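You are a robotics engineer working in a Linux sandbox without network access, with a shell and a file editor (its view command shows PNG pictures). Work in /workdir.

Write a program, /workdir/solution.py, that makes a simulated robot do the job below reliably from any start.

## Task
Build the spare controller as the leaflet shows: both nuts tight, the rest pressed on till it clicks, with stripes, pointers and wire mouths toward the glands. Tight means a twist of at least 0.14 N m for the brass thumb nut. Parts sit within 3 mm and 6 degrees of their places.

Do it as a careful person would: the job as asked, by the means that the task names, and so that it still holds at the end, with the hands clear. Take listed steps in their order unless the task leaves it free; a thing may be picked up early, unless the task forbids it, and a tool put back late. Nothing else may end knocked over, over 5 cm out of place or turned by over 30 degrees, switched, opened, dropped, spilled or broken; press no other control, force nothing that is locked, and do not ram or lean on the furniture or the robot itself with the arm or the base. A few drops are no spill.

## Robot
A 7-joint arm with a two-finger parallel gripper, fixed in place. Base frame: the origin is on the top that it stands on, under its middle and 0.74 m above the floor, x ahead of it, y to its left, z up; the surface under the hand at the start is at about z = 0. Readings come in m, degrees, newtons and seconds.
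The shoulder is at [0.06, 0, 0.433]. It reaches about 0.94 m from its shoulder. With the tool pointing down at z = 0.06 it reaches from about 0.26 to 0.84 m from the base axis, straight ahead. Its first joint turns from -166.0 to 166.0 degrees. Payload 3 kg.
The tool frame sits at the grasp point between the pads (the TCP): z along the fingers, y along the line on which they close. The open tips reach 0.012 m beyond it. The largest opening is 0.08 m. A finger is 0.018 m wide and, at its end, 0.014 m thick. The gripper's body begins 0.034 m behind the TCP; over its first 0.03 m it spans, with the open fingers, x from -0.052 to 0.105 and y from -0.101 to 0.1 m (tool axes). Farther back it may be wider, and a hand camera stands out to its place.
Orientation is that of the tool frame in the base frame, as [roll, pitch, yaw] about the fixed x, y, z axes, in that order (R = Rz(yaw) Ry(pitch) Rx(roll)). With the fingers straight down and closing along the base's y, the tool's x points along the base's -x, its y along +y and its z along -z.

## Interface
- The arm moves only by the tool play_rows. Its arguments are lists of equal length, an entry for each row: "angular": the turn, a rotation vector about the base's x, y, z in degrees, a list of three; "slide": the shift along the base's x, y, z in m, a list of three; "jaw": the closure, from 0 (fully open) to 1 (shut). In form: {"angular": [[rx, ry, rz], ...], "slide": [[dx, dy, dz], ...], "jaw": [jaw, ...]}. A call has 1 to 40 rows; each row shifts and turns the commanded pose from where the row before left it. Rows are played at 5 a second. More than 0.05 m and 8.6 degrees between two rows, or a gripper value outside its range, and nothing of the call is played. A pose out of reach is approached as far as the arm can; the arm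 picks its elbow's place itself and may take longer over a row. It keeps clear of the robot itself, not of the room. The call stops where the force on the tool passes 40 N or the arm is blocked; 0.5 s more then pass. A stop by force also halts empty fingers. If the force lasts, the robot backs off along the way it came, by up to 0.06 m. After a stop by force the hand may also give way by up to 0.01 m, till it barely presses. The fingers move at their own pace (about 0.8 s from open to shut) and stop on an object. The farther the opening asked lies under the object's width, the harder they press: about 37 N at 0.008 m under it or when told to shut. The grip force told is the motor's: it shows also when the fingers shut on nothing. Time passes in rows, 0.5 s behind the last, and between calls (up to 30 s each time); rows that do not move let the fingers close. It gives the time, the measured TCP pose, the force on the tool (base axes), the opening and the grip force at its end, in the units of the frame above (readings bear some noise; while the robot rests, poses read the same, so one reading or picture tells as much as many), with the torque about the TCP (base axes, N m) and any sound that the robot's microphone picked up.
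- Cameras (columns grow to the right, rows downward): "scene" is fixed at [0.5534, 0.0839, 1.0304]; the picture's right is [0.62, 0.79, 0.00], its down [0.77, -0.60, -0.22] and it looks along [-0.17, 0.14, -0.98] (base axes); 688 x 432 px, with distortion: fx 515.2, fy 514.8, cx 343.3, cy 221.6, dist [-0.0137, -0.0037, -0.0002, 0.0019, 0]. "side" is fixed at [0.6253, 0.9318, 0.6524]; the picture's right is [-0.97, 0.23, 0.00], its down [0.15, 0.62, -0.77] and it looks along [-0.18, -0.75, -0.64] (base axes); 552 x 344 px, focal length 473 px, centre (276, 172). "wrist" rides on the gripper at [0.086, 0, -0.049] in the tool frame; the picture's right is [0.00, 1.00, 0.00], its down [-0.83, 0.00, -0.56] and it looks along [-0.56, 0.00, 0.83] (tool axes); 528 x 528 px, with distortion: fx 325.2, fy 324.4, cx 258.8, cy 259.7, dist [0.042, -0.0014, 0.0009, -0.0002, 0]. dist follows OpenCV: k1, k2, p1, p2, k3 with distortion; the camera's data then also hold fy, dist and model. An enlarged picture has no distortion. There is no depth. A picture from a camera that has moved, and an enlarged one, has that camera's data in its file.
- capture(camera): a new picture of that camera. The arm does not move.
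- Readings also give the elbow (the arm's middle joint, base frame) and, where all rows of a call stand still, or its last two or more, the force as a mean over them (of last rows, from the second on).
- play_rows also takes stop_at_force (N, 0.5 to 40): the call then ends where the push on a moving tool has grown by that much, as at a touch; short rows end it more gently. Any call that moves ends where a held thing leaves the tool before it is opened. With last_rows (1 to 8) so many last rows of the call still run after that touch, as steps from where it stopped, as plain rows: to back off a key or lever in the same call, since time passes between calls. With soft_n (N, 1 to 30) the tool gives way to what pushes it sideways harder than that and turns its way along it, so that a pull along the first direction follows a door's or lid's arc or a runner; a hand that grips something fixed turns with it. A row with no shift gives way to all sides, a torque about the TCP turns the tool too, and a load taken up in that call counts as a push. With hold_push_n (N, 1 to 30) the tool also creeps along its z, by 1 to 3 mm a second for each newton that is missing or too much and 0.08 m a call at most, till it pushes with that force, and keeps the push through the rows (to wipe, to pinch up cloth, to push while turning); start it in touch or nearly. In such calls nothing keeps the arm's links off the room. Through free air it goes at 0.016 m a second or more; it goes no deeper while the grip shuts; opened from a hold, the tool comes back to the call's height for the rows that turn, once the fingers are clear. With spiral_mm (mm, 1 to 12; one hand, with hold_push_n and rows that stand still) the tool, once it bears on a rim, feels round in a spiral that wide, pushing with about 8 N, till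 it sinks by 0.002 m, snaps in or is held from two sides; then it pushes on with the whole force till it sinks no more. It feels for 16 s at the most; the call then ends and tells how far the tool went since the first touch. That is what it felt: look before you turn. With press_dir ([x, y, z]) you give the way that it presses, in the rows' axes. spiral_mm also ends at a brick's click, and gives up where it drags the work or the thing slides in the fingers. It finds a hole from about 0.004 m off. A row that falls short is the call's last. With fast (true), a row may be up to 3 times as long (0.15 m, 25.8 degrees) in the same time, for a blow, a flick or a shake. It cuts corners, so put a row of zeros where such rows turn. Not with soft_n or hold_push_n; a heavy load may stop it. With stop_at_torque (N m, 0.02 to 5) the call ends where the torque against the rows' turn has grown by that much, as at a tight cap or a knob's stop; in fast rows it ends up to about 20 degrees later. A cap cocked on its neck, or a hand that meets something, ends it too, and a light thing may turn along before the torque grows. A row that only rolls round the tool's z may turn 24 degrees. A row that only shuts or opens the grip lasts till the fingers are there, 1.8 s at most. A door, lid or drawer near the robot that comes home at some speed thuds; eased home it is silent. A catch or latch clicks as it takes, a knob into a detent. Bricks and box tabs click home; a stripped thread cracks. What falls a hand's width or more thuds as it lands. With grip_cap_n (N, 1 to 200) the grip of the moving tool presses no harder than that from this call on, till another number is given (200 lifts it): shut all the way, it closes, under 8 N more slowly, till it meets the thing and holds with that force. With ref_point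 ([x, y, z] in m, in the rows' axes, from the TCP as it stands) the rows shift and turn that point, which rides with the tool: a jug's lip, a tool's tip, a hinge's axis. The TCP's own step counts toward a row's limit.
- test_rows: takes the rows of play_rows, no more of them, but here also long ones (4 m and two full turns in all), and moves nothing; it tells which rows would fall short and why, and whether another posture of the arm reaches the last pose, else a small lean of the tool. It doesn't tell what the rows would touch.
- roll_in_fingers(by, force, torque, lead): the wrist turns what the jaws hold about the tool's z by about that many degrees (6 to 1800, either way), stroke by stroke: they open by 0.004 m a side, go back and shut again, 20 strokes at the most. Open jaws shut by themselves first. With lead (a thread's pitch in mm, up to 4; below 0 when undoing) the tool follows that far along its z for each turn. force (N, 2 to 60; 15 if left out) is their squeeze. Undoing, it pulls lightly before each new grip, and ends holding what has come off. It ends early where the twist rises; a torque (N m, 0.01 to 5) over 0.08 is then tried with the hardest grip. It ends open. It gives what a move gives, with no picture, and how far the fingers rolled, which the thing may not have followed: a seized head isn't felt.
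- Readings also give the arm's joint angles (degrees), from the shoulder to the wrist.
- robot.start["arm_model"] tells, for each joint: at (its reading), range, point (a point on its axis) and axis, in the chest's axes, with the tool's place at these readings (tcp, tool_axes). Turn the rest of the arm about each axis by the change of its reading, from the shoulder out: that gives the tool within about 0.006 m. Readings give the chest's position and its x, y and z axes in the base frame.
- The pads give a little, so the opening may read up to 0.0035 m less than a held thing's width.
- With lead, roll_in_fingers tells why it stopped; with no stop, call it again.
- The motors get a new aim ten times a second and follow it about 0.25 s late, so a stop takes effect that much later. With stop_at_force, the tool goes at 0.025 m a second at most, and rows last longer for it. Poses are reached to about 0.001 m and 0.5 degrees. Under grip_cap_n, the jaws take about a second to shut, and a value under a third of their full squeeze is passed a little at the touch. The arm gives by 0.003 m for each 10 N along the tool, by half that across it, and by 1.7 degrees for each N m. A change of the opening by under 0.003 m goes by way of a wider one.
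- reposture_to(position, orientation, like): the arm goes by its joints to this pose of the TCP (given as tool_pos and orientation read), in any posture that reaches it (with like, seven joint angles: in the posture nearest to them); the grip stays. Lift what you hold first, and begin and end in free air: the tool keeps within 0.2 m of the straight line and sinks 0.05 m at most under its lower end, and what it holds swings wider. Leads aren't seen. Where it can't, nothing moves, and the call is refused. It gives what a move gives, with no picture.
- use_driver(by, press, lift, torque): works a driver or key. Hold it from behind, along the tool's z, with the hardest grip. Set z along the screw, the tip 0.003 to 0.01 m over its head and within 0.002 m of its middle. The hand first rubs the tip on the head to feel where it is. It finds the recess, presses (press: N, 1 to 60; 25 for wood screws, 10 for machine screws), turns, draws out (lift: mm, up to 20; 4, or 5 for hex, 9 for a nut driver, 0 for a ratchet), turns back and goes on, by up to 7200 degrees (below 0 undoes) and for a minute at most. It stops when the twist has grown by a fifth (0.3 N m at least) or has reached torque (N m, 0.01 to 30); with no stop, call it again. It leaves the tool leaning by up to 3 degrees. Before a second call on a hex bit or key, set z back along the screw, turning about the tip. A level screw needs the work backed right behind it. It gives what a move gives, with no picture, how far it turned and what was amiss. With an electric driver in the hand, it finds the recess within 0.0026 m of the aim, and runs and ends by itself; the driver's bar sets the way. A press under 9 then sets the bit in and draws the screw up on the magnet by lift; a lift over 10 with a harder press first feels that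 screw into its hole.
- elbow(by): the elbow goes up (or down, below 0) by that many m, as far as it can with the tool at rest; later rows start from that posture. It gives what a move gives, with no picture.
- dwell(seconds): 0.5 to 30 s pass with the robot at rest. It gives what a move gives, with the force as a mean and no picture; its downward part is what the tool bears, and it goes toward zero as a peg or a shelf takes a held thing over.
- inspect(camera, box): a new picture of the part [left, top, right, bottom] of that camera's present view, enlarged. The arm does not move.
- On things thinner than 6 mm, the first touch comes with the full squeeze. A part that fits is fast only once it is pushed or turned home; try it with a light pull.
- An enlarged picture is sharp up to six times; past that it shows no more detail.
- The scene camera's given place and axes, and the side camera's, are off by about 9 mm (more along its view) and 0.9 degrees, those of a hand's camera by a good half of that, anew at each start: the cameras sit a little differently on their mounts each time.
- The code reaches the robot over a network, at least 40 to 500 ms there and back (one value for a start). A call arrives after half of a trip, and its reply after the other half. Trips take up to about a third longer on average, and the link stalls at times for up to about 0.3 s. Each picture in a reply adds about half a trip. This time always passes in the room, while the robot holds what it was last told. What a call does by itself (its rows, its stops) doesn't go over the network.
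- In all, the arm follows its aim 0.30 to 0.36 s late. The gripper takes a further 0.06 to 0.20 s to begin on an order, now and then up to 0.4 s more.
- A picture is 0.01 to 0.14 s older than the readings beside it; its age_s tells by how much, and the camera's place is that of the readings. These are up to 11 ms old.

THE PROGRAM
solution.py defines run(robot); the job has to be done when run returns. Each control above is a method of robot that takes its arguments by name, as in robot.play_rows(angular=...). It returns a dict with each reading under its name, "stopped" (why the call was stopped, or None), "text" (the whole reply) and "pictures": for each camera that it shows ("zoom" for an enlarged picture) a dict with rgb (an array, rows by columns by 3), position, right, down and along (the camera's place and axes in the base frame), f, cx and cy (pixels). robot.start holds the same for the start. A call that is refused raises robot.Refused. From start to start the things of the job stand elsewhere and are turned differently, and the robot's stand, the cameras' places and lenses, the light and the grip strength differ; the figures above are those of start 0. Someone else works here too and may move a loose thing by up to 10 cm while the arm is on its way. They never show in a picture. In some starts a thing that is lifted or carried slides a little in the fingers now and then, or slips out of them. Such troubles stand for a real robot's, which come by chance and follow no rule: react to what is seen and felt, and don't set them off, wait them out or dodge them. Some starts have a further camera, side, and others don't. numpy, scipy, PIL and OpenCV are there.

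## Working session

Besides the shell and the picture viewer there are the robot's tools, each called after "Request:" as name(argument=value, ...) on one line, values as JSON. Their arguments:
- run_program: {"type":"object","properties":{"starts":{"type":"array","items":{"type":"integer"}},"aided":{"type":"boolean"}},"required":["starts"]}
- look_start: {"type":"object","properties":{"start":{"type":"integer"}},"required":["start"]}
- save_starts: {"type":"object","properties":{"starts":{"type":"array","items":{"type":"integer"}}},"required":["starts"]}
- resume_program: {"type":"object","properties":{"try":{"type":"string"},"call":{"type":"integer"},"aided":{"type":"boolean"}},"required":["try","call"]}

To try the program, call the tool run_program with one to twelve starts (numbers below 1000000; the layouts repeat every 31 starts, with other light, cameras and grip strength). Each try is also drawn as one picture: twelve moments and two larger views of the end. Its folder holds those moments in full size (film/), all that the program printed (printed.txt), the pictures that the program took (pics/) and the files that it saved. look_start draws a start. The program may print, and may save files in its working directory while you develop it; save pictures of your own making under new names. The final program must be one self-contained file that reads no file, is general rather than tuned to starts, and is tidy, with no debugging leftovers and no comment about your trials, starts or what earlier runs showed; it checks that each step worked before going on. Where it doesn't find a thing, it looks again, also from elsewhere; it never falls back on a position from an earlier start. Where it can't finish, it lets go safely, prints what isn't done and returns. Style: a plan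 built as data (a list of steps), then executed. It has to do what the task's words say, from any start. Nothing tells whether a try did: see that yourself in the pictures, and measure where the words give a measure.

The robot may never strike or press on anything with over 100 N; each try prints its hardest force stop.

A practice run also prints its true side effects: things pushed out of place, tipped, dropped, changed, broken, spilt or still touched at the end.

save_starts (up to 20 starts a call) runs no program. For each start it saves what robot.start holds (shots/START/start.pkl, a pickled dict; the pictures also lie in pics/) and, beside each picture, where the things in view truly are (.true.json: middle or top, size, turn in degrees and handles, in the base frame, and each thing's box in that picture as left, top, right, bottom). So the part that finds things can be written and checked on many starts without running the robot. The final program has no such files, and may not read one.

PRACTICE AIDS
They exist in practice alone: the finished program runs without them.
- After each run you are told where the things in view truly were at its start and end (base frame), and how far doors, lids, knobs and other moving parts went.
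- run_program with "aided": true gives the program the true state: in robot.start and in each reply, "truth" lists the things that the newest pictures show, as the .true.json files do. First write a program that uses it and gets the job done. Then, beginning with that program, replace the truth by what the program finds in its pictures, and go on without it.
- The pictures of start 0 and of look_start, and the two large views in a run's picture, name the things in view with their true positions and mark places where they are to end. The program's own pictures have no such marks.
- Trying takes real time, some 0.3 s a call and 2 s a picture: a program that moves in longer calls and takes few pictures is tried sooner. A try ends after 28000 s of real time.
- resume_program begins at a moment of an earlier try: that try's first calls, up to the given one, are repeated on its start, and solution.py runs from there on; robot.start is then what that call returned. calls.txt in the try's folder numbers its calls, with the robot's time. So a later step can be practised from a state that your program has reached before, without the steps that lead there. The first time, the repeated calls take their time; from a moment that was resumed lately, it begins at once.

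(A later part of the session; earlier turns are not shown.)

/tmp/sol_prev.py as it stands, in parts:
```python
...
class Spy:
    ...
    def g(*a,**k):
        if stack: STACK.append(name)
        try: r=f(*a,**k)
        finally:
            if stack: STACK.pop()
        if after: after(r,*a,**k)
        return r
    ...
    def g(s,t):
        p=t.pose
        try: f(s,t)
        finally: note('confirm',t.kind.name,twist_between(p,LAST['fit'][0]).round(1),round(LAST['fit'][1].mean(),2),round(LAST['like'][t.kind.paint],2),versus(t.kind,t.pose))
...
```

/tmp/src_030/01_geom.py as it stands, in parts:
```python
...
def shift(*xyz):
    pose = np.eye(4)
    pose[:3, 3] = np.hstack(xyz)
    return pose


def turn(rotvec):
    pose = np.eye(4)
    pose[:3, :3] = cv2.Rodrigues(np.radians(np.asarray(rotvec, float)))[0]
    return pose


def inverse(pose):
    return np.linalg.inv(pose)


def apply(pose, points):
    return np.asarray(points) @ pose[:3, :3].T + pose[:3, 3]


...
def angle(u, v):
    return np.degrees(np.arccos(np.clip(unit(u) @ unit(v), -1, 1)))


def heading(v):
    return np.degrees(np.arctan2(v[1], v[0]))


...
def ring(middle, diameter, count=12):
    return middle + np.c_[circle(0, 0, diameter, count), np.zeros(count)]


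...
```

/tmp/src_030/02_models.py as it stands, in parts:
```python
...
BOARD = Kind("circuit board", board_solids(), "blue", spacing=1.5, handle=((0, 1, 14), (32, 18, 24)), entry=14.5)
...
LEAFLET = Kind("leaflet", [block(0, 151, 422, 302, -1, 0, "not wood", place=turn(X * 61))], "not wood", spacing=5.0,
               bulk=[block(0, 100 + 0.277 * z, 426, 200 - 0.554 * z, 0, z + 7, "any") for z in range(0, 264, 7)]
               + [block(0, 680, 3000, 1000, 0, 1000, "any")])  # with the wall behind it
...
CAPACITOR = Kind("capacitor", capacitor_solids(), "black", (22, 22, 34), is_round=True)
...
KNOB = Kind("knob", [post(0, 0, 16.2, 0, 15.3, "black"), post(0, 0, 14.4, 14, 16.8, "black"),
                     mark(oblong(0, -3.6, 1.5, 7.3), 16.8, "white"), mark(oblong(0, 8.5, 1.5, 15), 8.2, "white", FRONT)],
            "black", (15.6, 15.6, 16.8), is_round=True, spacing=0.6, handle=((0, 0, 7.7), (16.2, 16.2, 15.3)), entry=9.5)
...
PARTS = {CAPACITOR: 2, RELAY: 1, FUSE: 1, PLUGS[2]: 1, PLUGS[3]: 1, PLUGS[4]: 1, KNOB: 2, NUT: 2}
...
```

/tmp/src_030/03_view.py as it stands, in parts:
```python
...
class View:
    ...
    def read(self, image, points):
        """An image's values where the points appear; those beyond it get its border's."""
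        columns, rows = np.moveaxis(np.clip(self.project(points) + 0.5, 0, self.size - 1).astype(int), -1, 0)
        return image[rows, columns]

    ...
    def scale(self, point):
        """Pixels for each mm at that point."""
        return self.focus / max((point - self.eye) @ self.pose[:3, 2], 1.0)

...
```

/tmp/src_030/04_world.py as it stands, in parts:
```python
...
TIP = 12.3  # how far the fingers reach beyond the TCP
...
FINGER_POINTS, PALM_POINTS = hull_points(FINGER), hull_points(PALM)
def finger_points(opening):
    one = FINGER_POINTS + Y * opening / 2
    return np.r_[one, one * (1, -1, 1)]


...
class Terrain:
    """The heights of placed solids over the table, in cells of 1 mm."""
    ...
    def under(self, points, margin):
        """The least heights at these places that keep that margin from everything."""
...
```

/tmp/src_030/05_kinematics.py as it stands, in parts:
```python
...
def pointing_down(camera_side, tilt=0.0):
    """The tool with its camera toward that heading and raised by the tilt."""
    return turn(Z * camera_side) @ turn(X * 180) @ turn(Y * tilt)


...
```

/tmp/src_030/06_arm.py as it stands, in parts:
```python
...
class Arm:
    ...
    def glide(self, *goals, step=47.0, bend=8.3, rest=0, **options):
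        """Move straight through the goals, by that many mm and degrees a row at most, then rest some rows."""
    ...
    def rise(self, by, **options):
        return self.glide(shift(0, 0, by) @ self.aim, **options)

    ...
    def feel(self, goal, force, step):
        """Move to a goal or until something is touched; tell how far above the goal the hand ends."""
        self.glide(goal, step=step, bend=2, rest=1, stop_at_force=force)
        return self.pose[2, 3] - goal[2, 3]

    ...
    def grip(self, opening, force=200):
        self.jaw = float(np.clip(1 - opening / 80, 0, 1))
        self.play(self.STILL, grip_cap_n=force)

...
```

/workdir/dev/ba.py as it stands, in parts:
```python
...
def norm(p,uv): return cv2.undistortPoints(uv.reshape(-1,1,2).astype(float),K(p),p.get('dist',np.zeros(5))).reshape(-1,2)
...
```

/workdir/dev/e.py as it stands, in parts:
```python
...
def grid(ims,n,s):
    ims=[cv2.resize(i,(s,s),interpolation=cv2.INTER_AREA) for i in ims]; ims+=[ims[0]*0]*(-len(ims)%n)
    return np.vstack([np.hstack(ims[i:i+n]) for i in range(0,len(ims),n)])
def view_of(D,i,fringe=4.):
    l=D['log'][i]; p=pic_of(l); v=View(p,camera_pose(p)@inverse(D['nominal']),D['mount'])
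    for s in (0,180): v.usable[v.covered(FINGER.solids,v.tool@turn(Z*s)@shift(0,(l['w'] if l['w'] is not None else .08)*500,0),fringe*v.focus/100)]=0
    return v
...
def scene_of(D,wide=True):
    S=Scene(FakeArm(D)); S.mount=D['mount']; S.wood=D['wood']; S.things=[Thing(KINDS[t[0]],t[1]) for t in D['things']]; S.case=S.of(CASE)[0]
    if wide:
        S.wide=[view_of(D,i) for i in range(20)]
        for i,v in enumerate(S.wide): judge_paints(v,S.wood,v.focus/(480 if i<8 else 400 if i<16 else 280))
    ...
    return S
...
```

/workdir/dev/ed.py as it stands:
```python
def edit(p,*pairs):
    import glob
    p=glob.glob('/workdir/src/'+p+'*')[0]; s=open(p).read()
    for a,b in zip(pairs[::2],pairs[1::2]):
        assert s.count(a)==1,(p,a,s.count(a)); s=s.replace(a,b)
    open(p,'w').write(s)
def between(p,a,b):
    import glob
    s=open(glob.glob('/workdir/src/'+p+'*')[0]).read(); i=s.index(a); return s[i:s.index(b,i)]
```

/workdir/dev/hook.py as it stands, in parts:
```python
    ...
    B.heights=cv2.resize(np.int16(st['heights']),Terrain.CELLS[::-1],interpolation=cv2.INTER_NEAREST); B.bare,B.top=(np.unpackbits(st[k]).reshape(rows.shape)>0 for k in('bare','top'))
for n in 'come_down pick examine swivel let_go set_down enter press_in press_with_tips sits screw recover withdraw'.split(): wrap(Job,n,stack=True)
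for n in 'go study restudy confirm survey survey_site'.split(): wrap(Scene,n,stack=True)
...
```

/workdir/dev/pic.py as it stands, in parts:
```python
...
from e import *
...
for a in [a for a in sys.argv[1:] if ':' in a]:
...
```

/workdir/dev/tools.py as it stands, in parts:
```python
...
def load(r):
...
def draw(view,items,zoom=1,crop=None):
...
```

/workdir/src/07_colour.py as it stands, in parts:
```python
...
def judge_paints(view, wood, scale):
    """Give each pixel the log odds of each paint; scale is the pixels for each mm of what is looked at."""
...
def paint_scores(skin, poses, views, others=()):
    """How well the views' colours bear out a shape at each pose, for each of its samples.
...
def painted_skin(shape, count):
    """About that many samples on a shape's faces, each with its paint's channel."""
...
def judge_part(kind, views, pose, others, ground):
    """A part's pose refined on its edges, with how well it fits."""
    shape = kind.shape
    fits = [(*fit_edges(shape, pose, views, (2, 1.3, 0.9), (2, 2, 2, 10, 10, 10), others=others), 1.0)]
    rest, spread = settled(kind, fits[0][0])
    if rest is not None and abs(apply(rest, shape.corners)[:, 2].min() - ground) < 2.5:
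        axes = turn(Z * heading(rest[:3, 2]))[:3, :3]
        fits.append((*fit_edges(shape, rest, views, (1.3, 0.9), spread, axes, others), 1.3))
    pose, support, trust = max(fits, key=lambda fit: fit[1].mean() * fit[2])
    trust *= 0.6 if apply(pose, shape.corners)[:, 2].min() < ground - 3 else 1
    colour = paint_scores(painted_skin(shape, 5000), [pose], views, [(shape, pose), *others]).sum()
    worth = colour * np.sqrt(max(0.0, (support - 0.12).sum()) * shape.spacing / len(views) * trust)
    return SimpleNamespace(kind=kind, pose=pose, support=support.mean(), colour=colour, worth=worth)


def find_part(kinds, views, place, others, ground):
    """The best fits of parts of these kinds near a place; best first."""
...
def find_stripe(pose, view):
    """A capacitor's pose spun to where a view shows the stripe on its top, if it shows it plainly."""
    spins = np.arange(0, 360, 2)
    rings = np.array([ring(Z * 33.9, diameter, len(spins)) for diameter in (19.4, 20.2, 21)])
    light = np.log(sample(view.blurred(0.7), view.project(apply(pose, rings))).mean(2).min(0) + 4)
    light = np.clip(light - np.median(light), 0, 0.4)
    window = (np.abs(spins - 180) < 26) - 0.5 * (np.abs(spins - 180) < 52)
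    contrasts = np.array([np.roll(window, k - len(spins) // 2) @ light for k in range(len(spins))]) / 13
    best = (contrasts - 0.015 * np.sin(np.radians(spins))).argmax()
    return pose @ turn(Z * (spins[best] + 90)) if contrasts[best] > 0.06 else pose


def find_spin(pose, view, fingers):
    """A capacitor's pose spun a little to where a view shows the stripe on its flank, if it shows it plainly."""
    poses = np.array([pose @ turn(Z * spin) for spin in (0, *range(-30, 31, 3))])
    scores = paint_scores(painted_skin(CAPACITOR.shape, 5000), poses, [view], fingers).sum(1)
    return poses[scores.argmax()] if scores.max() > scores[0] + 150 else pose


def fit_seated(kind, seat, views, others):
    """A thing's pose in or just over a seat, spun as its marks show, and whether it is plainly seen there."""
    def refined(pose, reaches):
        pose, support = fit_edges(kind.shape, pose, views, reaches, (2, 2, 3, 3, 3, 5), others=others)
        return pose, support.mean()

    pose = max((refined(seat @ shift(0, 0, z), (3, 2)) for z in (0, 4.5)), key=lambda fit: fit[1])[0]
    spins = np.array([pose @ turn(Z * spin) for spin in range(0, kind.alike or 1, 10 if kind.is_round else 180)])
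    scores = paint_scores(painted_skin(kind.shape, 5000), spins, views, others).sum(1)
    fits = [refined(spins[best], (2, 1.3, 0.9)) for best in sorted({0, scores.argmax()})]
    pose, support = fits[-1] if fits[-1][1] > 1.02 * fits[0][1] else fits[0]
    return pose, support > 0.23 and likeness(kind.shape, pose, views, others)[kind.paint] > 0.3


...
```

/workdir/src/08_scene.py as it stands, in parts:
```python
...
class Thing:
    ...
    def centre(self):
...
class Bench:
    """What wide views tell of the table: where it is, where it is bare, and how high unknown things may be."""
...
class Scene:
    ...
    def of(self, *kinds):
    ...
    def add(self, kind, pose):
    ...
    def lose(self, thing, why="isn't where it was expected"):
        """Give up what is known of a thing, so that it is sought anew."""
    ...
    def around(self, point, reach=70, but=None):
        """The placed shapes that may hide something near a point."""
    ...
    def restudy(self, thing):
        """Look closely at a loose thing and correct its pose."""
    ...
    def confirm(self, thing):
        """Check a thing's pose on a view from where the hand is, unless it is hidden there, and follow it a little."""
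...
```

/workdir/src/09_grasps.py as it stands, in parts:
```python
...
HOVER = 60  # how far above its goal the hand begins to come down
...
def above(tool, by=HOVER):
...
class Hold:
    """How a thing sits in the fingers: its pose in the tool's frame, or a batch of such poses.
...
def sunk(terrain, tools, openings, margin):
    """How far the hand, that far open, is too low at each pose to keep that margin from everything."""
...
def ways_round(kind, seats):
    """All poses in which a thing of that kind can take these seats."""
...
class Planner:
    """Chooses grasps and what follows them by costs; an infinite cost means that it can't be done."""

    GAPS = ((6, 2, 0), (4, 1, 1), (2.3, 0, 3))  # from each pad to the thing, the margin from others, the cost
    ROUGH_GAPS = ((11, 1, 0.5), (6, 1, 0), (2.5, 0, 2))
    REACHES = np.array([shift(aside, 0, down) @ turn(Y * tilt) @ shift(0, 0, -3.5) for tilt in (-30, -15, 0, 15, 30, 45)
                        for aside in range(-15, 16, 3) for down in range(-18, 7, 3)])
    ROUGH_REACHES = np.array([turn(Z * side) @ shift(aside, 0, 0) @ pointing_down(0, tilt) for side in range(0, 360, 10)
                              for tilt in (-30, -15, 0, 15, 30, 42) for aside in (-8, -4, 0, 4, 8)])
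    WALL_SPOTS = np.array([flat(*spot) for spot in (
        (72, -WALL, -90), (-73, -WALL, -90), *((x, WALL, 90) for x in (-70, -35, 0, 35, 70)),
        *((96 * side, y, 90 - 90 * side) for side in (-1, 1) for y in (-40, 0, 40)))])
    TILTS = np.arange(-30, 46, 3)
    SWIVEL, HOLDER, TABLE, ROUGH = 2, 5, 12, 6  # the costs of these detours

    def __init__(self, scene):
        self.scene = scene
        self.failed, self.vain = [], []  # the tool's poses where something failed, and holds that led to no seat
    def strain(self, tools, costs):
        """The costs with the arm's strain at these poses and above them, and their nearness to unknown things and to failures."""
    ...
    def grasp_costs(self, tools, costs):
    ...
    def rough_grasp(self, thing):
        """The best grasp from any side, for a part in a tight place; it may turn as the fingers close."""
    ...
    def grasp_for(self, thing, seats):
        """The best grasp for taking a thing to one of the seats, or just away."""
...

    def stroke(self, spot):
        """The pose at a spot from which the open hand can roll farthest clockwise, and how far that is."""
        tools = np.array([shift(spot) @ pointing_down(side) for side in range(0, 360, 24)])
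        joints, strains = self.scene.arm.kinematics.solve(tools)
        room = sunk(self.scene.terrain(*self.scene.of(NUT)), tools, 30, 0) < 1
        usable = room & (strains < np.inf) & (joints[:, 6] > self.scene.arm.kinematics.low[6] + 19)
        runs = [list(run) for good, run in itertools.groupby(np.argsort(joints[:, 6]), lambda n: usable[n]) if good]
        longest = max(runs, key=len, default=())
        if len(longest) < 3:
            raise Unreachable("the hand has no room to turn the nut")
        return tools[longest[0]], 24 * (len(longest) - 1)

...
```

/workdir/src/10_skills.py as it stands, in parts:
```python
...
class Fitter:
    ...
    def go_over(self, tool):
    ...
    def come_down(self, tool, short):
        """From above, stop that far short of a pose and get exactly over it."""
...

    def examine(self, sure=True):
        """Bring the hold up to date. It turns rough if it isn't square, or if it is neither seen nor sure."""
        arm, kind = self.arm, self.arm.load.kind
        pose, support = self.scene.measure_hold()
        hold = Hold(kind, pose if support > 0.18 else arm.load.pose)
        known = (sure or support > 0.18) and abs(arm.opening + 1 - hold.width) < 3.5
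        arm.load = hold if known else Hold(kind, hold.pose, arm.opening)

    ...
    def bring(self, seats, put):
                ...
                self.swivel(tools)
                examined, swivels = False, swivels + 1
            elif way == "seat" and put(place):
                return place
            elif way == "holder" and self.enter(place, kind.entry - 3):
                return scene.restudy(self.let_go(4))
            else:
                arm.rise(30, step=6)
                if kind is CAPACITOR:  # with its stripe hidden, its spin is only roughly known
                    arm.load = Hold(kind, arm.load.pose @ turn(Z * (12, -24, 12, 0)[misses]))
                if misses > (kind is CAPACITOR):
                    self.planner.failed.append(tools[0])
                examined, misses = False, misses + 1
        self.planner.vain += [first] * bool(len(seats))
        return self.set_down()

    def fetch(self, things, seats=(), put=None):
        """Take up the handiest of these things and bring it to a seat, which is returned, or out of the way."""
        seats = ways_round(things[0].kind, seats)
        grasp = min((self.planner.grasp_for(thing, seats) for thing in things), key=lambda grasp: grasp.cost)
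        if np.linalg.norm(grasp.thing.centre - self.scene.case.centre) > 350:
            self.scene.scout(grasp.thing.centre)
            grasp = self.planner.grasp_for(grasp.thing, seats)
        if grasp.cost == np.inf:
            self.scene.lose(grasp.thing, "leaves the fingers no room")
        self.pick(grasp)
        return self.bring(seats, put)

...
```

```bash
cd /workdir/dev; cat > t.py <<'EOF'
from ed import *
edit('07',
"""    return pose @ turn(Z * (spins[best] + 90)) if contrasts[best] > 0.06 else pose
""",
"""    plain = contrasts[best] > np.clip(0.06 + 3 * contrasts[spins == 270], 0.06, 0.22)  # a gleam may look like the stripe
    return pose @ turn(Z * (spins[best] + 90)) if plain else pose
""",
between('07','def find_spin','def fit_seated'),
'''def find_spin(kind, pose, view, fingers):
    """An upright round part's pose, spun a little to where a view shows its stripe or pointer, if it shows it plainly."""
    poses = np.array([pose @ turn(Z * spin) for spin in (0, *range(-36, 37, 3))])
    scores = paint_scores(painted_skin(kind.shape, 5000), poses, [view], fingers).sum(1)
    return poses[scores.argmax()] if scores.max() > scores[0] + (150 if kind is CAPACITOR else 10) else pose


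''',
"[kind.paint] > 0.3\n","[kind.paint] > -0.3\n")
edit('08',
"""        if kind is CAPACITOR:
            pose = find_stripe(pose, view) if Hold(kind, pose).lean > 40 else find_spin(pose, view, fingers)
""",
"""        lean = Hold(kind, pose).lean
        if kind in (CAPACITOR, KNOB) and abs(lean) < 40:
            pose = find_spin(kind, pose, view, fingers)
        elif kind is CAPACITOR and lean > 0:
            pose = find_stripe(pose, view)
""")
edit('09',
"""    def stroke(self, spot):
""",
'''    def drag_path(self, part):
        """The tool's first and last pose for drawing a part into the open under the shut fingers, or None."""
        terrain, skin, stages = self.scene.terrain(part), apply(part.pose, part.kind.shape.skin(2.5).points), range(0, 29, 4)
        way = min(ring(0 * Z, 2, 24), key=lambda way: sum(terrain.under(skin + by * way, by // 2).mean() for by in stages))
        top = skin[skin[:, 2] > skin[:, 2].max() - 1].mean(0) + TIP * Z
        tools = np.array([shift(spot) @ pointing_down(side) for spot in (top, *ring(top, 8), *ring(top, 16))
                          for side in range(0, 360, 30)])
        lacks = np.max([sunk(terrain, shift(by * way) @ tools, 0, 2) for by in stages], 0)
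        costs = self.strain(tools, np.where(lacks < 1, np.linalg.norm(tools[:, :3, 3] - top, axis=1) / 3, np.inf))
        return (tools[costs.argmin()], shift(stages[-1] * way) @ tools[costs.argmin()]) if costs.min() < np.inf else None

    def stroke(self, spot):
''')
edit('10',
"""        if grasp.cost == np.inf:
            self.scene.lose(grasp.thing, "leaves the fingers no room")
""",
"""        misses = sum(np.linalg.norm(tool[:3, 3] - grasp.thing.centre) < 20 for tool in self.planner.failed)
        if grasp.thing.kind in PARTS and (grasp.cost == np.inf or misses % 4 == 3) and self.drag(grasp.thing):
            return None
        if grasp.cost == np.inf:
            self.scene.lose(grasp.thing, "leaves the fingers no room")
""",
"""    def examine(self, sure=True):
""",
'''    def drag(self, part):
        """Draw a part out of a corner under the shut fingers; tell whether there was a way to try it."""
        arm, path = self.arm, self.planner.drag_path(part)
        if path:
            self.go_over(path[0])
            self.scene.confirm(part)
            arm.grip(0, self.FIRM)
            self.come_down(path[0], 8)
            self.planner.failed.append(path[0])  # so that it isn't done over and over in one place
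            if abs(arm.feel(above(path[0], -5), 3, 1) - 4) < 3.5:
                arm.glide(shift(path[1][:3, 3] - path[0][:3, 3]) @ arm.aim, step=2, hold_push_n=4, stop_at_force=15)
                part.pose = shift(arm.pose[:3, 3] - path[0][:3, 3]) @ part.pose
            arm.aim = arm.pose
            arm.rise(HOVER, step=6)
            self.scene.restudy(part)
        return bool(path)

    def examine(self, sure=True):
''')
EOF
python3 t.py; cd ..; cat res; sed -n '/^def ring/,/^def block/p' src/01_geom.py; grep -n "wrap(Job,n,stack" dev/hook.py; sed -i "s/'come_down pick examine/'drag come_down pick examine/" dev/hook.py; python3 - <<'EOF'
import pickle
print({k:v['title'] for k,v in pickle.load(open('runs/031_start109/states.pkl','rb')).items()})
EOF
```

```text
#!/usr/bin/env python3
# res RUN [title-prefix [steps]] : list states or build solution.py to resume at one
import sys,glob,pickle,subprocess,base64,zlib
d=glob.glob(f'/workdir/runs/{sys.argv[1]}*')[0]; S=pickle.load(open(d+'/states.pkl','rb'))
if len(sys.argv)<3: print({n:s['title'] for n,s in S.items()}); sys.exit()
n=[n for n,s in S.items() if s['title'].startswith(sys.argv[2])][0]
open('/tmp/res.py','w').write(f"import base64,zlib\nRESUME=pickle.loads(zlib.decompress(base64.b64decode({base64.b64encode(zlib.compress(pickle.dumps(S[n])))!r})))\n"+(f"ONLY=[{sys.argv[3]}]\n" if len(sys.argv)>3 else ''))
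subprocess.run(['./mk','dev/hook.py','/tmp/res.py']+sys.argv[4:],cwd='/workdir'); print('resume',d.split('/')[-1],'call',n)
def ring(middle, diameter, count=12):
    return middle + np.c_[circle(0, 0, diameter, count), np.zeros(count)]


def block(x, y, width, depth, z0, z1, paint, **more):
66:for n in 'come_down pick examine swivel let_go set_down enter press_in press_with_tips sits screw recover withdraw'.split(): wrap(Job,n,stack=True)
{116: 'board onto the studs', 174: 'both nuts tight'}
```

```bash
cd /workdir/dev; cat > t.py <<'EOF'
from ed import *
edit('10',"np.linalg.norm(tool[:3, 3] - grasp.thing.centre) < 20","np.linalg.norm(tool[:2, 3] - grasp.thing.centre[:2]) < 15")
EOF
python3 t.py; cd ..; ./res 031_start109 "both nuts"
```

```text
resume 031_start109 call 174
```

Request:
resume_program(try="031_start109", call=174, aided=true)

```text
start 109: the program ran to its end; ended at 2160 s after 685 calls; force stops 0; side effects: none; picture: runs/032_start109/film.png
truly, at the start (base frame, m): circuit board middle [0.111, -0.225, 0.013], turned -122.0 degrees; capacitor middle [0.039, -0.468, 0.011], turned 141.0 degrees; capacitor middle [0.087, -0.621, 0.011], turned -97.0 degrees; relay middle [0.088, -0.426, 0.009], turned -92.0 degrees; blade fuse middle [0.043, -0.417, 0.004], turned 179.0 degrees; two-way terminal plug middle [0.285, -0.408, 0.02], turned 6.0 degrees; three-way terminal plug middle [0.215, -0.493, 0.012], turned 121.0 degrees; four-way terminal plug middle [0.334, -0.431, 0.012], turned -56.0 degrees; control knob middle [0.266, -0.224, 0.009], turned 77.0 degrees; control knob middle [0.325, -0.246, 0.009], turned 138.0 degrees; brass thumb nut middle [0.157, -0.413, 0.01], turned -16.0 degrees; brass thumb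 nut middle [0.25, -0.089, 0.01], turned -15.0 degrees
truly, at the end (base frame, m): circuit board middle [0.235, -0.36, 0.029], turned -90.0 degrees; capacitor middle [0.268, -0.357, 0.04], turned -90.0 degrees; capacitor middle [0.268, -0.325, 0.04], turned -90.0 degrees; relay middle [0.234, -0.308, 0.035], turned -90.0 degrees; blade fuse middle [0.235, -0.398, 0.034], turned -90.0 degrees; two-way terminal plug middle [0.199, -0.31, 0.032], turned -90.0 degrees; three-way terminal plug middle [0.199, -0.348, 0.031], turned -90.0 degrees; four-way terminal plug middle [0.199, -0.392, 0.031], turned -91.0 degrees; control knob middle [0.269, -0.426, 0.035], turned -90.0 degrees; control knob middle [0.269, -0.394, 0.035], turned -89.0 degrees; brass thumb nut middle [0.221, -0.432, 0.027], turned -58.0 degrees; brass thumb nut middle [0.271, -0.288, 0.027], turned -75.0 degrees; leaflet middle [0.469, -0.43, 0.133], turned -90.0 degrees; short parts holder middle [0.3, -0.605, 0.007], turned -90.0 degrees; long parts holder middle [0.215, -0.62, 0.007], turned -90.0 degrees
[362 1403] four-way plug: the 4-way plug has slipped out of the fingers
[392 1472] enter 4-way plug False [-0.5  0.6  6.  -0.9 -0.8  0. ]
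[419 1539] both knobs: the knob has slipped out of the fingers
[523 1760] both knobs: the knob leaves the fingers no room
[529 1776] both knobs: the knob leaves the fingers no room
[535 1790] both knobs: the knob leaves the fingers no room
[542 1806] both knobs: the knob leaves the fingers no room
[548 1820] both knobs: the knob leaves the fingers no room
[554 1836] both knobs: the knob leaves the fingers no room
[569 1878] both knobs: the knob leaves the fingers no room
[586 1922] both knobs: the knob has slipped out of the fingers
[685 2160] The controller is built.
[685 2160] end 163 pictures 1968 s real 157 s cpu 321 MB
```

```bash
cd /workdir; grep -n -e drag runs/032_start109/full.txt | grep -v -e /go -e settle | cut -c1-200;  dev/sq 032_start109 "both knobs" | head -120
```

```text
60:51 612 drag 1 {'grip_cap_n': 200} [ 152.4 -414.8   89.6] t0 F[-0.6, 0.8, 0.2] w0.1  ## J[-76, 28, -1, 147, 4, 5, -170] T[0.0, -0.02, 0.0] g25.6
61:52 615 drag/come_down 14 {'stop_at_force': 5} [ 153.1 -415.7   38.2] t0 F[0.1, -0.4, 0.2] w0.1  ## J[-77, 38, 0, 142, 2, -1, -169] T[0.01, 0.01, 0.0] g25.4
64:54 620 drag 14 {'stop_at_force': 3} [ 153.3 -414.2   31.1] t0 F[0.0, -0.5, -0.1] w0.1 stopped in row 11: the force on the tool changed by as much as was asked; the commanded pose now lies on the ro
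65:55 624 drag 15 {'hold_push_n': 4, 'stop_at_force': 15} [ 130.3 -427.4   31.2] t0 F[1.8, 1.4, 4.8] w0.1  ## J[-81, 40, 0, 141, 0, 0, -171] T[0.05, -0.03, 0.02] g25.7
66:56 626 drag 10  [ 129.  -428.2   89.2] t0 F[0.2, -1.2, -0.5] w0.1  ## J[-81, 29, 0, 145, -1, 6, -170] T[-0.01, 0.04, 0.02] g25.6
>> grasp knob [ 325. -246. 9.] 0.7 lean 0 w 16 bite 7.5 spare 6.0 
>> grasp knob [ 266. -224. 9.] 0.9 lean 0 w 16 bite 7.5 spare 6.0 
>> confirm knob [-0.3 0.3 0. 0. 0. 0.6] 0.47 1.98 err [-0.4 -0. -0.2] yaw 1 tilt 0/0
>> both knobs: the knob has slipped out of the fingers
>> grasp knob [ 266. -224. 9.] 0.9 lean 0 w 16 bite 7.5 spare 6.0 
>> confirm knob [-0.3 0.2 0. 0. 0. 1.3] 0.44 2.06 err [-0.6 0.2 -0.3] yaw 1 tilt 0/0
>> hold knob moved [ 2.1 -0.2 -1.6 -0. 1. 0.3] 0.43 lean -1 err [ 0.6 -2.4 1.2] yaw -1 tilt 1/0
472 1658 press_in/enter 15 {s4} [ 268.4 -423. 48.7] t1 w15.1 sr 6: F
473 1662 press_in/enter 3 {SPIRAL 10 4} [ 268.5 -423.2 41.2] t1 w15.1 went: [0.0004, -0.0004, -0.0008] | heard: snap | SANK
>> enter knob True [ 0.9 -1.9 1.4 -0.4 0.1 0.1]
>> seated knob 2 True [ 0.4 -0.1 0.2 -0.2 -0.4 1.4] 0.53 2.01 err [-0.1 -0.5 0. ] yaw 1 tilt 1/0 click
>> study black [ 360. -273. 4.] knob [ 362. -276. 8.] t90 err [-0.2 -0.6 -0.1] yaw 0 tilt 90/90 like 1.70 sup 0.48
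>> grasp knob [ 362. -276. 8.] inf False
>> both knobs: the knob leaves the fingers no room
>> study black [ 362. -276. 15.] knob [ 362. -276. 8.] t90 err [-0.4 -0.6 -0.2] yaw 0 tilt 90/90 like 1.68 sup 0.47
>> grasp knob [ 362. -276. 8.] inf False
>> both knobs: the knob leaves the fingers no room
>> study black [ 362. -276. 15.] knob [ 362. -276. 8.] t90 err [-0.3 -0.7 -0. ] yaw 0 tilt 90/90 like 1.71 sup 0.48
>> grasp knob [ 362. -276. 8.] inf False
>> both knobs: the knob leaves the fingers no room
>> study black [ 362. -276. 15.] knob [ 362. -276. 8.] t90 err [-0.4 -0.6 -0.3] yaw 0 tilt 90/90 like 1.66 sup 0.47
>> grasp knob [ 362. -276. 8.] inf False
>> both knobs: the knob leaves the fingers no room
>> study black [ 362. -276. 15.] knob [ 362. -276. 8.] t90 err [-0.2 -0.6 -0.3] yaw 0 tilt 90/90 like 1.71 sup 0.48
>> grasp knob [ 362. -276. 8.] inf False
>> both knobs: the knob leaves the fingers no room
>> study black [ 362. -276. 15.] knob [ 362. -276. 8.] t90 err [ 0.1 -0.7 -0.4] yaw -0 tilt 90/90 like 1.62 sup 0.47
>> grasp knob [ 362. -276. 8.] inf False
>> both knobs: the knob leaves the fingers no room
>> study black [ 360. -272. 4.] knob [ 362. -275. 7.] t90 err [-0.2 -0.5 -0.6] yaw -0 tilt 90/90 like 1.82 sup 0.43
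>> grasp knob [ 362. -275. 7.] inf False
>> both knobs: the knob leaves the fingers no room
>> study black [ 362. -275. 15.] knob [ 362. -276. 8.] t90 err [-0.2 -0.7 -0.2] yaw 0 tilt 90/90 like 1.73 sup 0.48
>> grasp knob [ 362. -276. 8.] 33.2 lean -105 w 16 bite 4.4 spare 4.0 
>> confirm knob [-0.5 0.2 0. 0. -0. -0.2] 0.56 1.95 err [-0.6 -0.5 -0.2] yaw 0 tilt 90/90
>> move table
>> both knobs: the knob has slipped out of the fingers
>> study black [ 114. -594. 4.] knob [ 113. -593. 7.] t180 err [-0.2 -0.3 -1.8] yaw -15 tilt 180/0 like 1.34 sup 0.43
>> grasp knob [ 113. -593. 7.] 34.1 lean 150 w 16 bite 7.5 spare 6.0 
>> confirm knob [ 0.2 0. 0. 0. -0. 0.1] 0.38 1.83 err [ 0. -0.2 -1.8] yaw -15 tilt 180/0
>> move table
616 1992 set_down 15 {s2.5} [ 121.9 -546.7 15.1] t27 w15.3 sr 11: F
>> study black [ 118. -540. 12.] knob [ 121. -543. 8.] t90 err [-1. 0.5 -0.4] yaw 1 tilt 90/90 like 1.75 sup 0.5
>> grasp knob [ 121. -543. 8.] 20.8 lean -45 w 16 bite 3.0 spare 6.0 
>> confirm knob [-0.2 -0. 0. -0. -0. -0.3] 0.54 1.62 err [-1.3 0.5 -0.4] yaw 0 tilt 90/90
>> move table
641 2054 set_down 15 {s2.5} [ 102. -541.5 15. ] t24 w14.7 sr 12: F
>> study black [ 107. -532. 10.] knob [ 102. -537. 9.] t0 err [-0.9 -0.2 0.1] yaw 1 tilt 0/0 like 1.83 sup 0.51
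>> grasp knob [ 102. -537. 9.] 0.3 lean -0 w 16 bite 7.5 spare 6.0 
>> confirm knob [-0.4 -0.5 0. -0. -0. 1.3] 0.54 1.88 err [-1.3 -0.7 0.1] yaw 2 tilt 0/0
>> hold knob moved [ 0.9 -0.2 -1. -0. 0.6 0.9] 0.47 lean -1 err [-1.5 1. 1.6] yaw -0 tilt 1/1
667 2110 press_in/enter 15 {s4} [ 271.3 -396.2 51. ] t1 w14.9 sr 5: F
668 2113 press_in/enter 3 {SPIRAL 10 4} [ 270.5 -395.6 42. ] t1 w14.8 went: [-0.0004, 0.0004, -0.0007] | heard: snap | SANK
>> enter knob True [-0.7 1.4 1.5 -0.2 -0.1 -0.1]
>> seated knob 2 True [ 0.1 0.2 0.6 0.1 -0.8 2.5] 0.49 1.88 err [-0.3 -0.3 0.4] yaw 1 tilt 1/0 click
```

```bash
cd /workdir; grep -n "study black \[ 114" -B12 runs/032_start109/full.txt | cut -c1-120 | tail -14; S=400 C=4 python3 dev/pic.py 032_start109:518-523,588-604
```

```text
642->> both knobs: the knob has slipped out of the fingers
643-587 1924 study/go 4  [ 106.9 -541.5   79.3] t15 F[-0.4, 0.2, -0.2] w0.0 stopped in row 1: the held thing left the to
644-588 1928 study/go 15  [  56.5 -570.6  155.7] t0 F[-0.2, 0.7, -0.3] w0.0  ## J[-121, 35, 29, 120, -32, 32, -99] T[0.0
645-589 1930 study/go reposture_to  [  56.3 -571.1  155.7] t0 F[0.2, 0.1, 0.3] w0.0  ## J[-90, 30, 0, 122, 0, 28, -120] 
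646->> study black [ 107. -542.   15.] None sup None
647-591 1933 recover/go 7  [ 144.2 -626.2  302. ] t0 F[-0.2, -0.7, 0.2] w0.0  ## J[-89, 22, 7, 108, -4, 50, -140] T[0.02
648-593 1936 recover/go 11  [  52.  -469.5  301.7] t0 F[-0.6, 0.8, -0.1] w0.0  ## J[-88, -2, -3, 142, 0, 40, -90] T[-0.0
649-595 1941 recover/go 16  [ 180.  -487.2  300.7] t0 F[-0.4, -0.2, -0.1] w0.0  ## J[-77, 3, 1, 136, 0, 41, 14] T[-0.03,
650-597 1944 study/go 7  [ 212.3 -563.3  165.1] t0 F[0.2, -0.6, 0.8] w0.0  ## J[-82, 31, 7, 119, -7, 30, -10] T[0.0, -0.
651-599 1947 study/go 8  [  83.2 -690.9  167.3] t0 F[-0.7, 0.4, 1.0] w0.0  ## J[-98, 46, 12, 92, -12, 44, -51] T[0.03, 0
652-601 1953 study/go 20  [ 212.6 -628.7  163.2] t20 F[-0.5, -0.2, 0.2] w0.0  ## J[-105, 56, 36, 82, -26, 72, -153] T[0.
653-602 1955 study/go reposture_to  [ 212.6 -628.7  163.1] t20 F[0.1, 0.0, -0.2] w0.0  ## J[-78, 48, 1, 83, 4, 68, -170]
654:>> study black [ 114. -594.    4.] knob [ 113. -593.    7.] t180 err [-0.2 -0.3 -1.8] yaw -15 tilt 180/0 like 1.34 s
```

View /tmp/p.png

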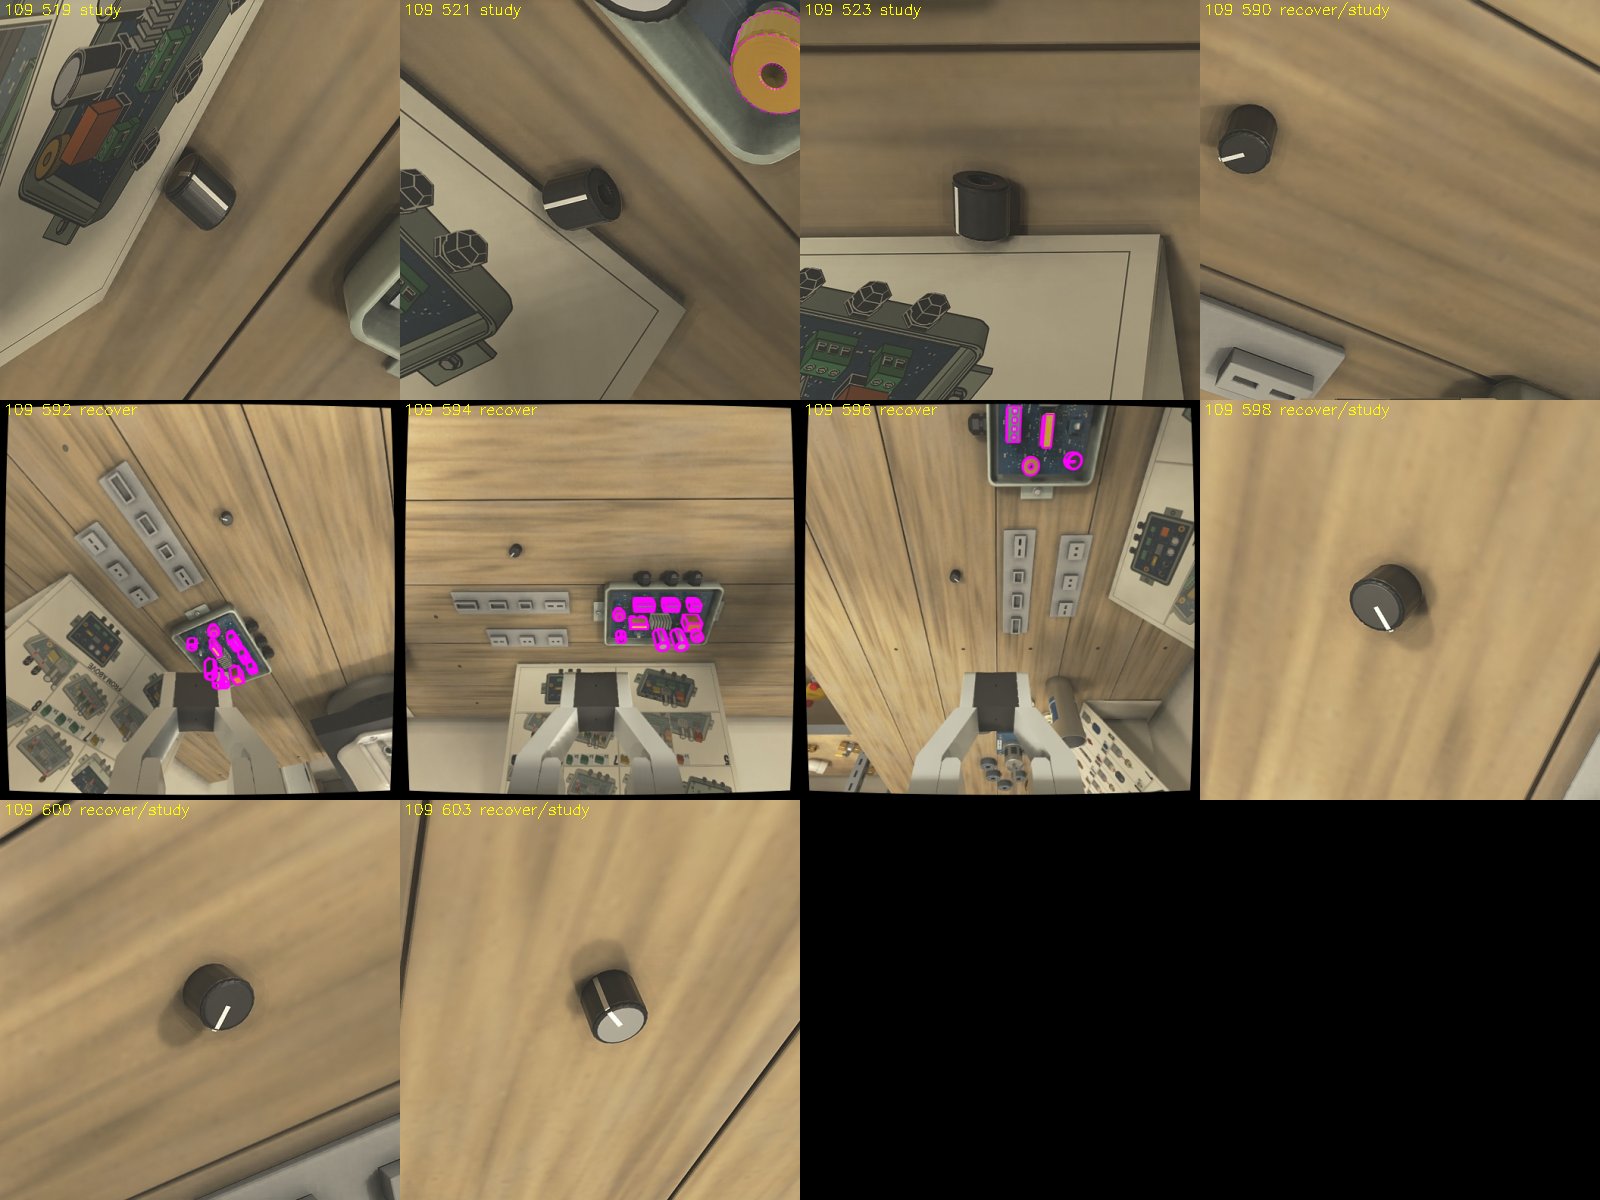

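```bash
cd /workdir/dev; cat > t.py <<'EOF'
from e import *
D=load('032_start109'); idx=[i for i,l in enumerate(D['log']) if l['n'] in (598,600,603)]
views=[view_of(D,i) for i in idx]; place=np.array([114,-594,6.])
for v in views: judge_paints(v,D['wood'],v.scale(place))
for pl in ([114,-594,4.],[114,-594,10.],[113,-593,7]):
    F=find_part([CAPACITOR,KNOB],views,np.array(pl),[],0)
    for f in F[:7]: print(f.kind.name,apply(f.pose,f.kind.centre).round(1),round(angle(f.pose[:3,2],Z)),round(heading(f.pose[:3,0])),round(f.support,2),round(f.colour),round(f.worth))
    print()
t=[t for t in D['log'][idx[0]]['truth'] if 'knob' in t['name']][0]; print(t['centre'],t['yaw'])
P=shift(np.array(t['centre'])*1000)@turn(Z*t['yaw'])@shift(-KNOB.centre); f=judge_part(KNOB,views,P,[],0); print(apply(f.pose,f.kind.centre).round(1),f.support,f.colour,f.worth)
cv2.imwrite('/tmp/p.png',grid([draw(v,[(KNOB.shape,q)]) for q in (F[0].pose,f.pose) for v in views],3,500))
EOF
OMP_NUM_THREADS=1 python3 t.py
```

```text
knob [ 112.8 -593.3    8.7] 0 46 0.49 443 4238
knob [ 112.8 -593.3    8.7] 0 46 0.49 443 4237
knob [ 112.8 -593.3    8.7] 0 46 0.49 443 4235
knob [ 112.8 -593.4    7.1] 180 -134 0.51 426 3448
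knob [ 112.8 -593.3    8.7] 0 81 0.35 415 3201
knob [ 112.8 -593.2    7.2] 180 44 0.4 435 3116
knob [ 112.8 -593.3    7.3] 180 -176 0.39 422 2997

knob [ 112.8 -593.3    8.7] 0 46 0.49 443 4238
knob [ 112.8 -593.3    8.7] 0 46 0.49 443 4237
knob [ 112.8 -593.3    8.7] 0 46 0.49 443 4236
knob [ 112.8 -593.4    7.1] 180 -134 0.51 426 3448
knob [ 112.9 -593.3    7.2] 180 59 0.43 440 3296
knob [ 112.8 -593.3    8.7] 0 81 0.35 415 3201
knob [ 112.8 -593.3    7.2] 180 95 0.43 433 3113

knob [ 112.8 -593.3    8.7] 0 46 0.49 442 4238
knob [ 112.8 -593.3    8.7] 0 46 0.49 443 4231
knob [ 112.8 -593.3    7.2] 180 30 0.43 438 3287
knob [ 112.8 -593.3    8.7] 0 86 0.35 414 3213
knob [ 112.8 -593.3    7.2] 180 94 0.43 432 3109
knob [ 112.8 -593.3    7.1] 180 -67 0.4 434 3102
knob [ 112.8 -593.3    7.2] 180 108 0.41 432 3081

[0.269, -0.426, 0.035] -90.0
[ 269. -426.   35.] 0.0 0.0 0.0
```

```bash
cd /workdir/dev; cat > t.py <<'EOF'
from ed import *
edit('07',
"""    trust *= 0.6 if apply(pose, shape.corners)[:, 2].min() < ground - 3 else 1
""",
"""    trust *= (0.6 if apply(pose, shape.corners)[:, 2].min() < ground - 3 else 1) * (0.75 if pose[2, 2] < -0.7 else 1)
""")
edit('09',
between('09','        top = skin[skin[:, 2]','        lacks = np.max([sunk(terrain, shift(by'),
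"""        top = skin[skin[:, 2] > skin[:, 2].max() - 1].mean(0)
        spots = np.r_[[top], ring(top, 8), ring(top, 16)]
        tools = np.concatenate([shift(spot) @ self.TOUCHES for spot in spots])
""",
"""        costs = self.strain(tools, np.where(lacks < 1, np.linalg.norm(tools[:, :3, 3] - top, axis=1) / 3, np.inf))
""",
"""        asides = np.linalg.norm(spots - top, axis=1).repeat(len(self.TOUCHES))
        costs = self.grasp_costs(tools, np.where(lacks < 1, asides / 3, np.inf))
""",
"""    WALL_SPOTS =""",
"""    TOUCHES = np.array([pointing_down(side, tilt) @ shift(9 * np.sign(tilt), 0, -TIP)
                        for side in range(0, 360, 30) for tilt in (0, -25, 25)])
    WALL_SPOTS =""")
edit('10',"step=2, hold_push_n=4, stop_at_force=15)","step=2,\n                          hold_push_n=4, press_dir=[0, 0, -1], stop_at_force=15)")
EOF
python3 t.py; cat > t.py <<'EOF'
from e import *
D=load('032_start109'); l=[l for l in D['log'] if l['n']==526 or l['n']==527 or l['n']==528][0]
D['things']=l['things']; S=scene_of(D,False); S.bench=Bench.__new__(Bench); S.bench.heights=np.zeros(Terrain.CELLS,np.int16)
L=S.of(LEAFLET)[0]; print(L.pose[:3,3],heading(L.pose[:3,0]),L.centre)
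K=[p for ll in D['log'] if 570<ll['n']<585 for n,p in ll['things'] if n=='knob' and p[2,3]<12][0]; k=S.add(KNOB,K); print(apply(inverse(L.pose),k.centre))
P=Planner(S)
for dx in (0,1,2,4):
    k.pose=shift(dx,0,0)@K; g=P.grasp_for(k,[]); d=P.drag_path(k); print(dx,g.cost,d and (d[0][:3,3],angle(-d[0][:3,2],Z),d[1][:3,3]))
EOF
OMP_NUM_THREADS=1 python3 t.py
```

```text
[ 375.3  -431.65    0.  ] -89.68144159347213 [ 448.95 -431.24  131.83]
[-156.11  -12.59    7.79]Traceback (most recent call last):
  File "/workdir/dev/t.py", line 8, in <module>
    k.pose=shift(dx,0,0)@K; g=P.grasp_for(k,[]); d=P.drag_path(k); print(dx,g.cost,d and (d[0][:3,3],angle(-d[0][:3,2],Z),d[1][:3,3]))
                              ~~~~~~~~~~~^^^^^^
  File "/workdir/src/09_grasps.py", line 230, in grasp_for
    costs += np.hstack(self.choices(Hold(thing.kind, poses), seats, thing)).min(1) + self.distrust(thing.kind, poses)
                       ~~~~~~~~~~~~^^^^^^^^^^^^^^^^^^^^^^^^^^^^^^^^^^^^^^^
  File "/workdir/src/09_grasps.py", line 222, in choices
    return (*standings(hold), restings + detour * self.TABLE, swivels)
             ~~~~~~~~~^^^^^^
  File "/workdir/src/09_grasps.py", line 212, in standings
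    return self.seatings(one, seats, board), self.seatings(one, sockets, table) + detour * self.HOLDER
           ~~~~~~~~~~~~~^^^^^^^^^^^^^^^^^^^
  File "/workdir/src/09_grasps.py", line 182, in seatings
    tools = (seats @ inverse(hold.pose).reshape(-1, 1, 4, 4)).reshape(-1, 4, 4)
             ~~~~~~^~~~~~~~~~~~~~~~~~~~~~~~~~~~~~~~~~~~~~~~~
ValueError: matmul: Input operand 1 has a mismatch in its core dimension 0, with gufunc signature (n?,k),(k,m?)->(n?,m?) (size 4 is different from 0)
```

```bash
cd /workdir/dev; sed -i 's/P.grasp_for(k,\[\])/P.grasp_for(k,ways_round(KNOB,[]))/' t.py; OMP_NUM_THREADS=1 python3 t.py
```

```text
[ 375.3  -431.65    0.  ] -89.68144159347213 [ 448.95 -431.24  131.83]
[-156.11  -12.59    7.79]
0 21.21909053247353 None
1 23.203698031833696 None
2 23.20204928925757 None
4 23.997233625796003 None
```

```bash
cd /workdir/dev; cat >> t.py <<'EOF'
k.pose=K
import inspect,textwrap
src=inspect.getsource(Planner.drag_path).replace("        return","        print(way,top,np.sort(lacks)[:20],tools[lacks.argmin()],[sunk(terrain,shift(by*way)@tools[[lacks.argmin()]],0,2) for by in stages])\n        return"); ns=dict(globals()); exec(textwrap.dedent(src),ns); ns['drag_path'](P,k)
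print([(n,p[:3,3].round()) for n,p in l['things']])
idx=[i for i,l in enumerate(D['log']) if l['n'] in (525,527,529)]; print(idx,[l['n'] for l in D['log'] if 515<l['n']<540])
views=[view_of(D,i) for i in idx]; place=np.array([362,-276,8.])
for v in views: judge_paints(v,D['wood'],v.scale(place))
S.things.remove(k); f=find_part([KNOB],views,place,S.around(place),0)[0]; k=S.add(KNOB,f.pose); print(f.pose,K)
print(P.grasp_for(k,ways_round(KNOB,[])).cost, P.grasp_for(k,ways_round(KNOB,[S.of(BOARD)[0].pose@shift(34,34,10.5)])).cost)
EOF
OMP_NUM_THREADS=1 python3 t.py
```

```text
[ 375.3  -431.65    0.  ] -89.68144159347213 [ 448.95 -431.24  131.83]
[-156.11  -12.59    7.79]
0 21.21909053247353 None
1 23.203698031833696 None
2 23.20204928925757 None
4 23.997233625796003 None
[-0.5   0.87  0.  ] [ 362.51 -275.86   15.47] [ 4.56  4.56  4.56  8.23 11.56 11.56 11.56 11.56 11.56 11.56 11.56 15.23 15.23 15.23 15.23 15.23 15.23 15.23 15.81 15.81] [[   0.91    0.      0.42  358.54]
 [   0.     -1.     -0.   -271.86]
 [   0.42    0.     -0.91   30.42]
 [   0.      0.      0.      1.  ]] [array([4.56], dtype=float32), array([4.56], dtype=float32), array([0.], dtype=float32), array([0.], dtype=float32), array([0.], dtype=float32), array([0.], dtype=float32), array([0.], dtype=float32), array([0.], dtype=float32)]
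[("robot's plate", array([0., 0., 0.])), ('case', array([ 235., -360.,    0.])), ('leaflet', array([ 375., -432.,    0.])), ('long holder', array([ 215., -620.,    0.])), ('short holder', array([ 300., -600.,   -0.])), ('circuit board', array([ 235., -360.,   16.])), ('thumb nut', array([ 271., -288.,   18.])), ('thumb nut', array([ 221., -432.,   18.])), ('capacitor', array([ 268., -324.,   26.])), ('capacitor', array([ 268., -356.,   26.])), ('relay', array([ 233., -308.,   26.])), ('fuse', array([ 235., -398.,   26.])), ('2-way plug', array([ 199., -310.,   26.])), ('3-way plug', array([ 199., -348.,   26.])), ('4-way plug', array([ 199., -392.,   26.])), ('knob', array([ 269., -426.,   26.]))]
[115, 116, 117] [517, 519, 521, 523, 525, 527, 529, 531, 533, 535, 537, 539]
[[  -0.21    0.15    0.97  353.51]
 [  -0.78    0.57   -0.26 -273.38]
 [  -0.59   -0.81    0.      7.75]
 [   0.      0.      0.      1.  ]] [[  -0.21    0.15    0.97  353.72]
 [  -0.78    0.57   -0.26 -273.46]
 [  -0.59   -0.81    0.      7.79]
 [   0.      0.      0.      1.  ]]
inf inf
```

```bash
cd /workdir/dev; cat >> t.py <<'EOF'
src=inspect.getsource(Planner.grasps).replace("        order =","        print(len(closed),(closed<20).sum(),np.sort(closed)[:5],len(tools),(hold.bite>2).sum(),np.isfinite(costs).sum(),np.sort(hold.bite)[-5:],np.unique(hold.lean[hold.bite>2].round()))\n        order ="); exec(textwrap.dedent(src),ns)
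for p in (f.pose,K): k.pose=p; ns['grasps'](P,k); print(P.rough_grasp(k).cost)
EOF
OMP_NUM_THREADS=1 python3 t.py | tail -4
```

```text
2948 135 [0.   0.   0.96 2.4  3.26] 292 16 0 [4.4 4.4 4.4 4.4 4.4] [-105.]
inf
2948 137 [0.   0.   0.97 2.41 3.31] 292 20 1 [4.4 4.4 4.4 4.4 4.4] [-105.]
inf
```

```bash
cd /workdir/dev; sed -i 's/for tilt in (0, -25, 25)\])/for tilt in (-30, 0, 20, 40)])/' ../src/09_grasps.py; OMP_NUM_THREADS=1 python3 t.py | sed -n 3,7p
```

```text
0 21.21909053247353 None
1 23.203698031833696 None
2 23.20204928925757 None
4 23.997233625796003 None
[-0.5   0.87  0.  ] [ 362.51 -275.86   15.47] [ 4.28  4.28  5.21  8.23 11.56 11.56 11.56 11.56 11.56 11.56 11.56 11.56 11.56 11.56 11.56 11.56 13.38 13.38 13.41 13.41] [[   0.77    0.      0.64  369.5 ]
```

```bash
cd /workdir/dev; cat > t2.py <<'EOF'
exec(open('t.py').read().split("for dx in")[0])
terrain=S.terrain(k); top=np.array([362.5,-275.9,15.5])
for side,tilt in ((0,0),(0,20),(0,40),(180,0),(180,-30),(90,0)):
    T=shift(top)@pointing_down(side,tilt)@shift(9*np.sign(tilt),0,-TIP)
    for name,pts,m in (('palm',PALM_POINTS,7),('fing',finger_points(0),2)):
        w=apply(T,pts); d=terrain.under(w,m)-w[:,2]; i=d.argmax(); print(side,tilt,name,d[i].round(1),pts[i].round(),w[i].round())
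EOF
python3 t2.py
```

```text
[ 375.3  -431.65    0.  ] -89.68144159347213 [ 448.95 -431.24  131.83]
[-156.11  -12.59    7.79]
0 0 palm 112.9 [109.  25. -62.] [ 472. -301.   90.]
0 0 fing -6.5 [  9. -14.  12.] [ 372. -262.   15.]
0 20 palm 39.2 [ 98.  25. -47.] [ 443. -301.  108.]
0 20 fing -4.4 [ 5.  0. 12.] [ 376. -276.   20.]
0 40 palm 4.3 [-54.  15. -58.] [ 283. -291.   40.]
0 40 fing -10.5 [ 8.  3. 12.] [ 376. -279.   27.]
180 0 palm 22.2 [-54.  15. -48.] [ 416. -261.   76.]
180 0 fing -6.5 [-9. -8. 12.] [ 372. -284.   15.]
180 -30 palm 31.6 [104. -25. -55.] [ 247. -301.   26.]
180 -30 fing -7.2 [-6.  9. 12.] [ 376. -267.   23.]
90 0 palm 127.2 [ 24. 101. -34.] [ 464. -252.   62.]
90 0 fing 0.5 [ 9. 14. 12.] [ 376. -267.   16.]
```

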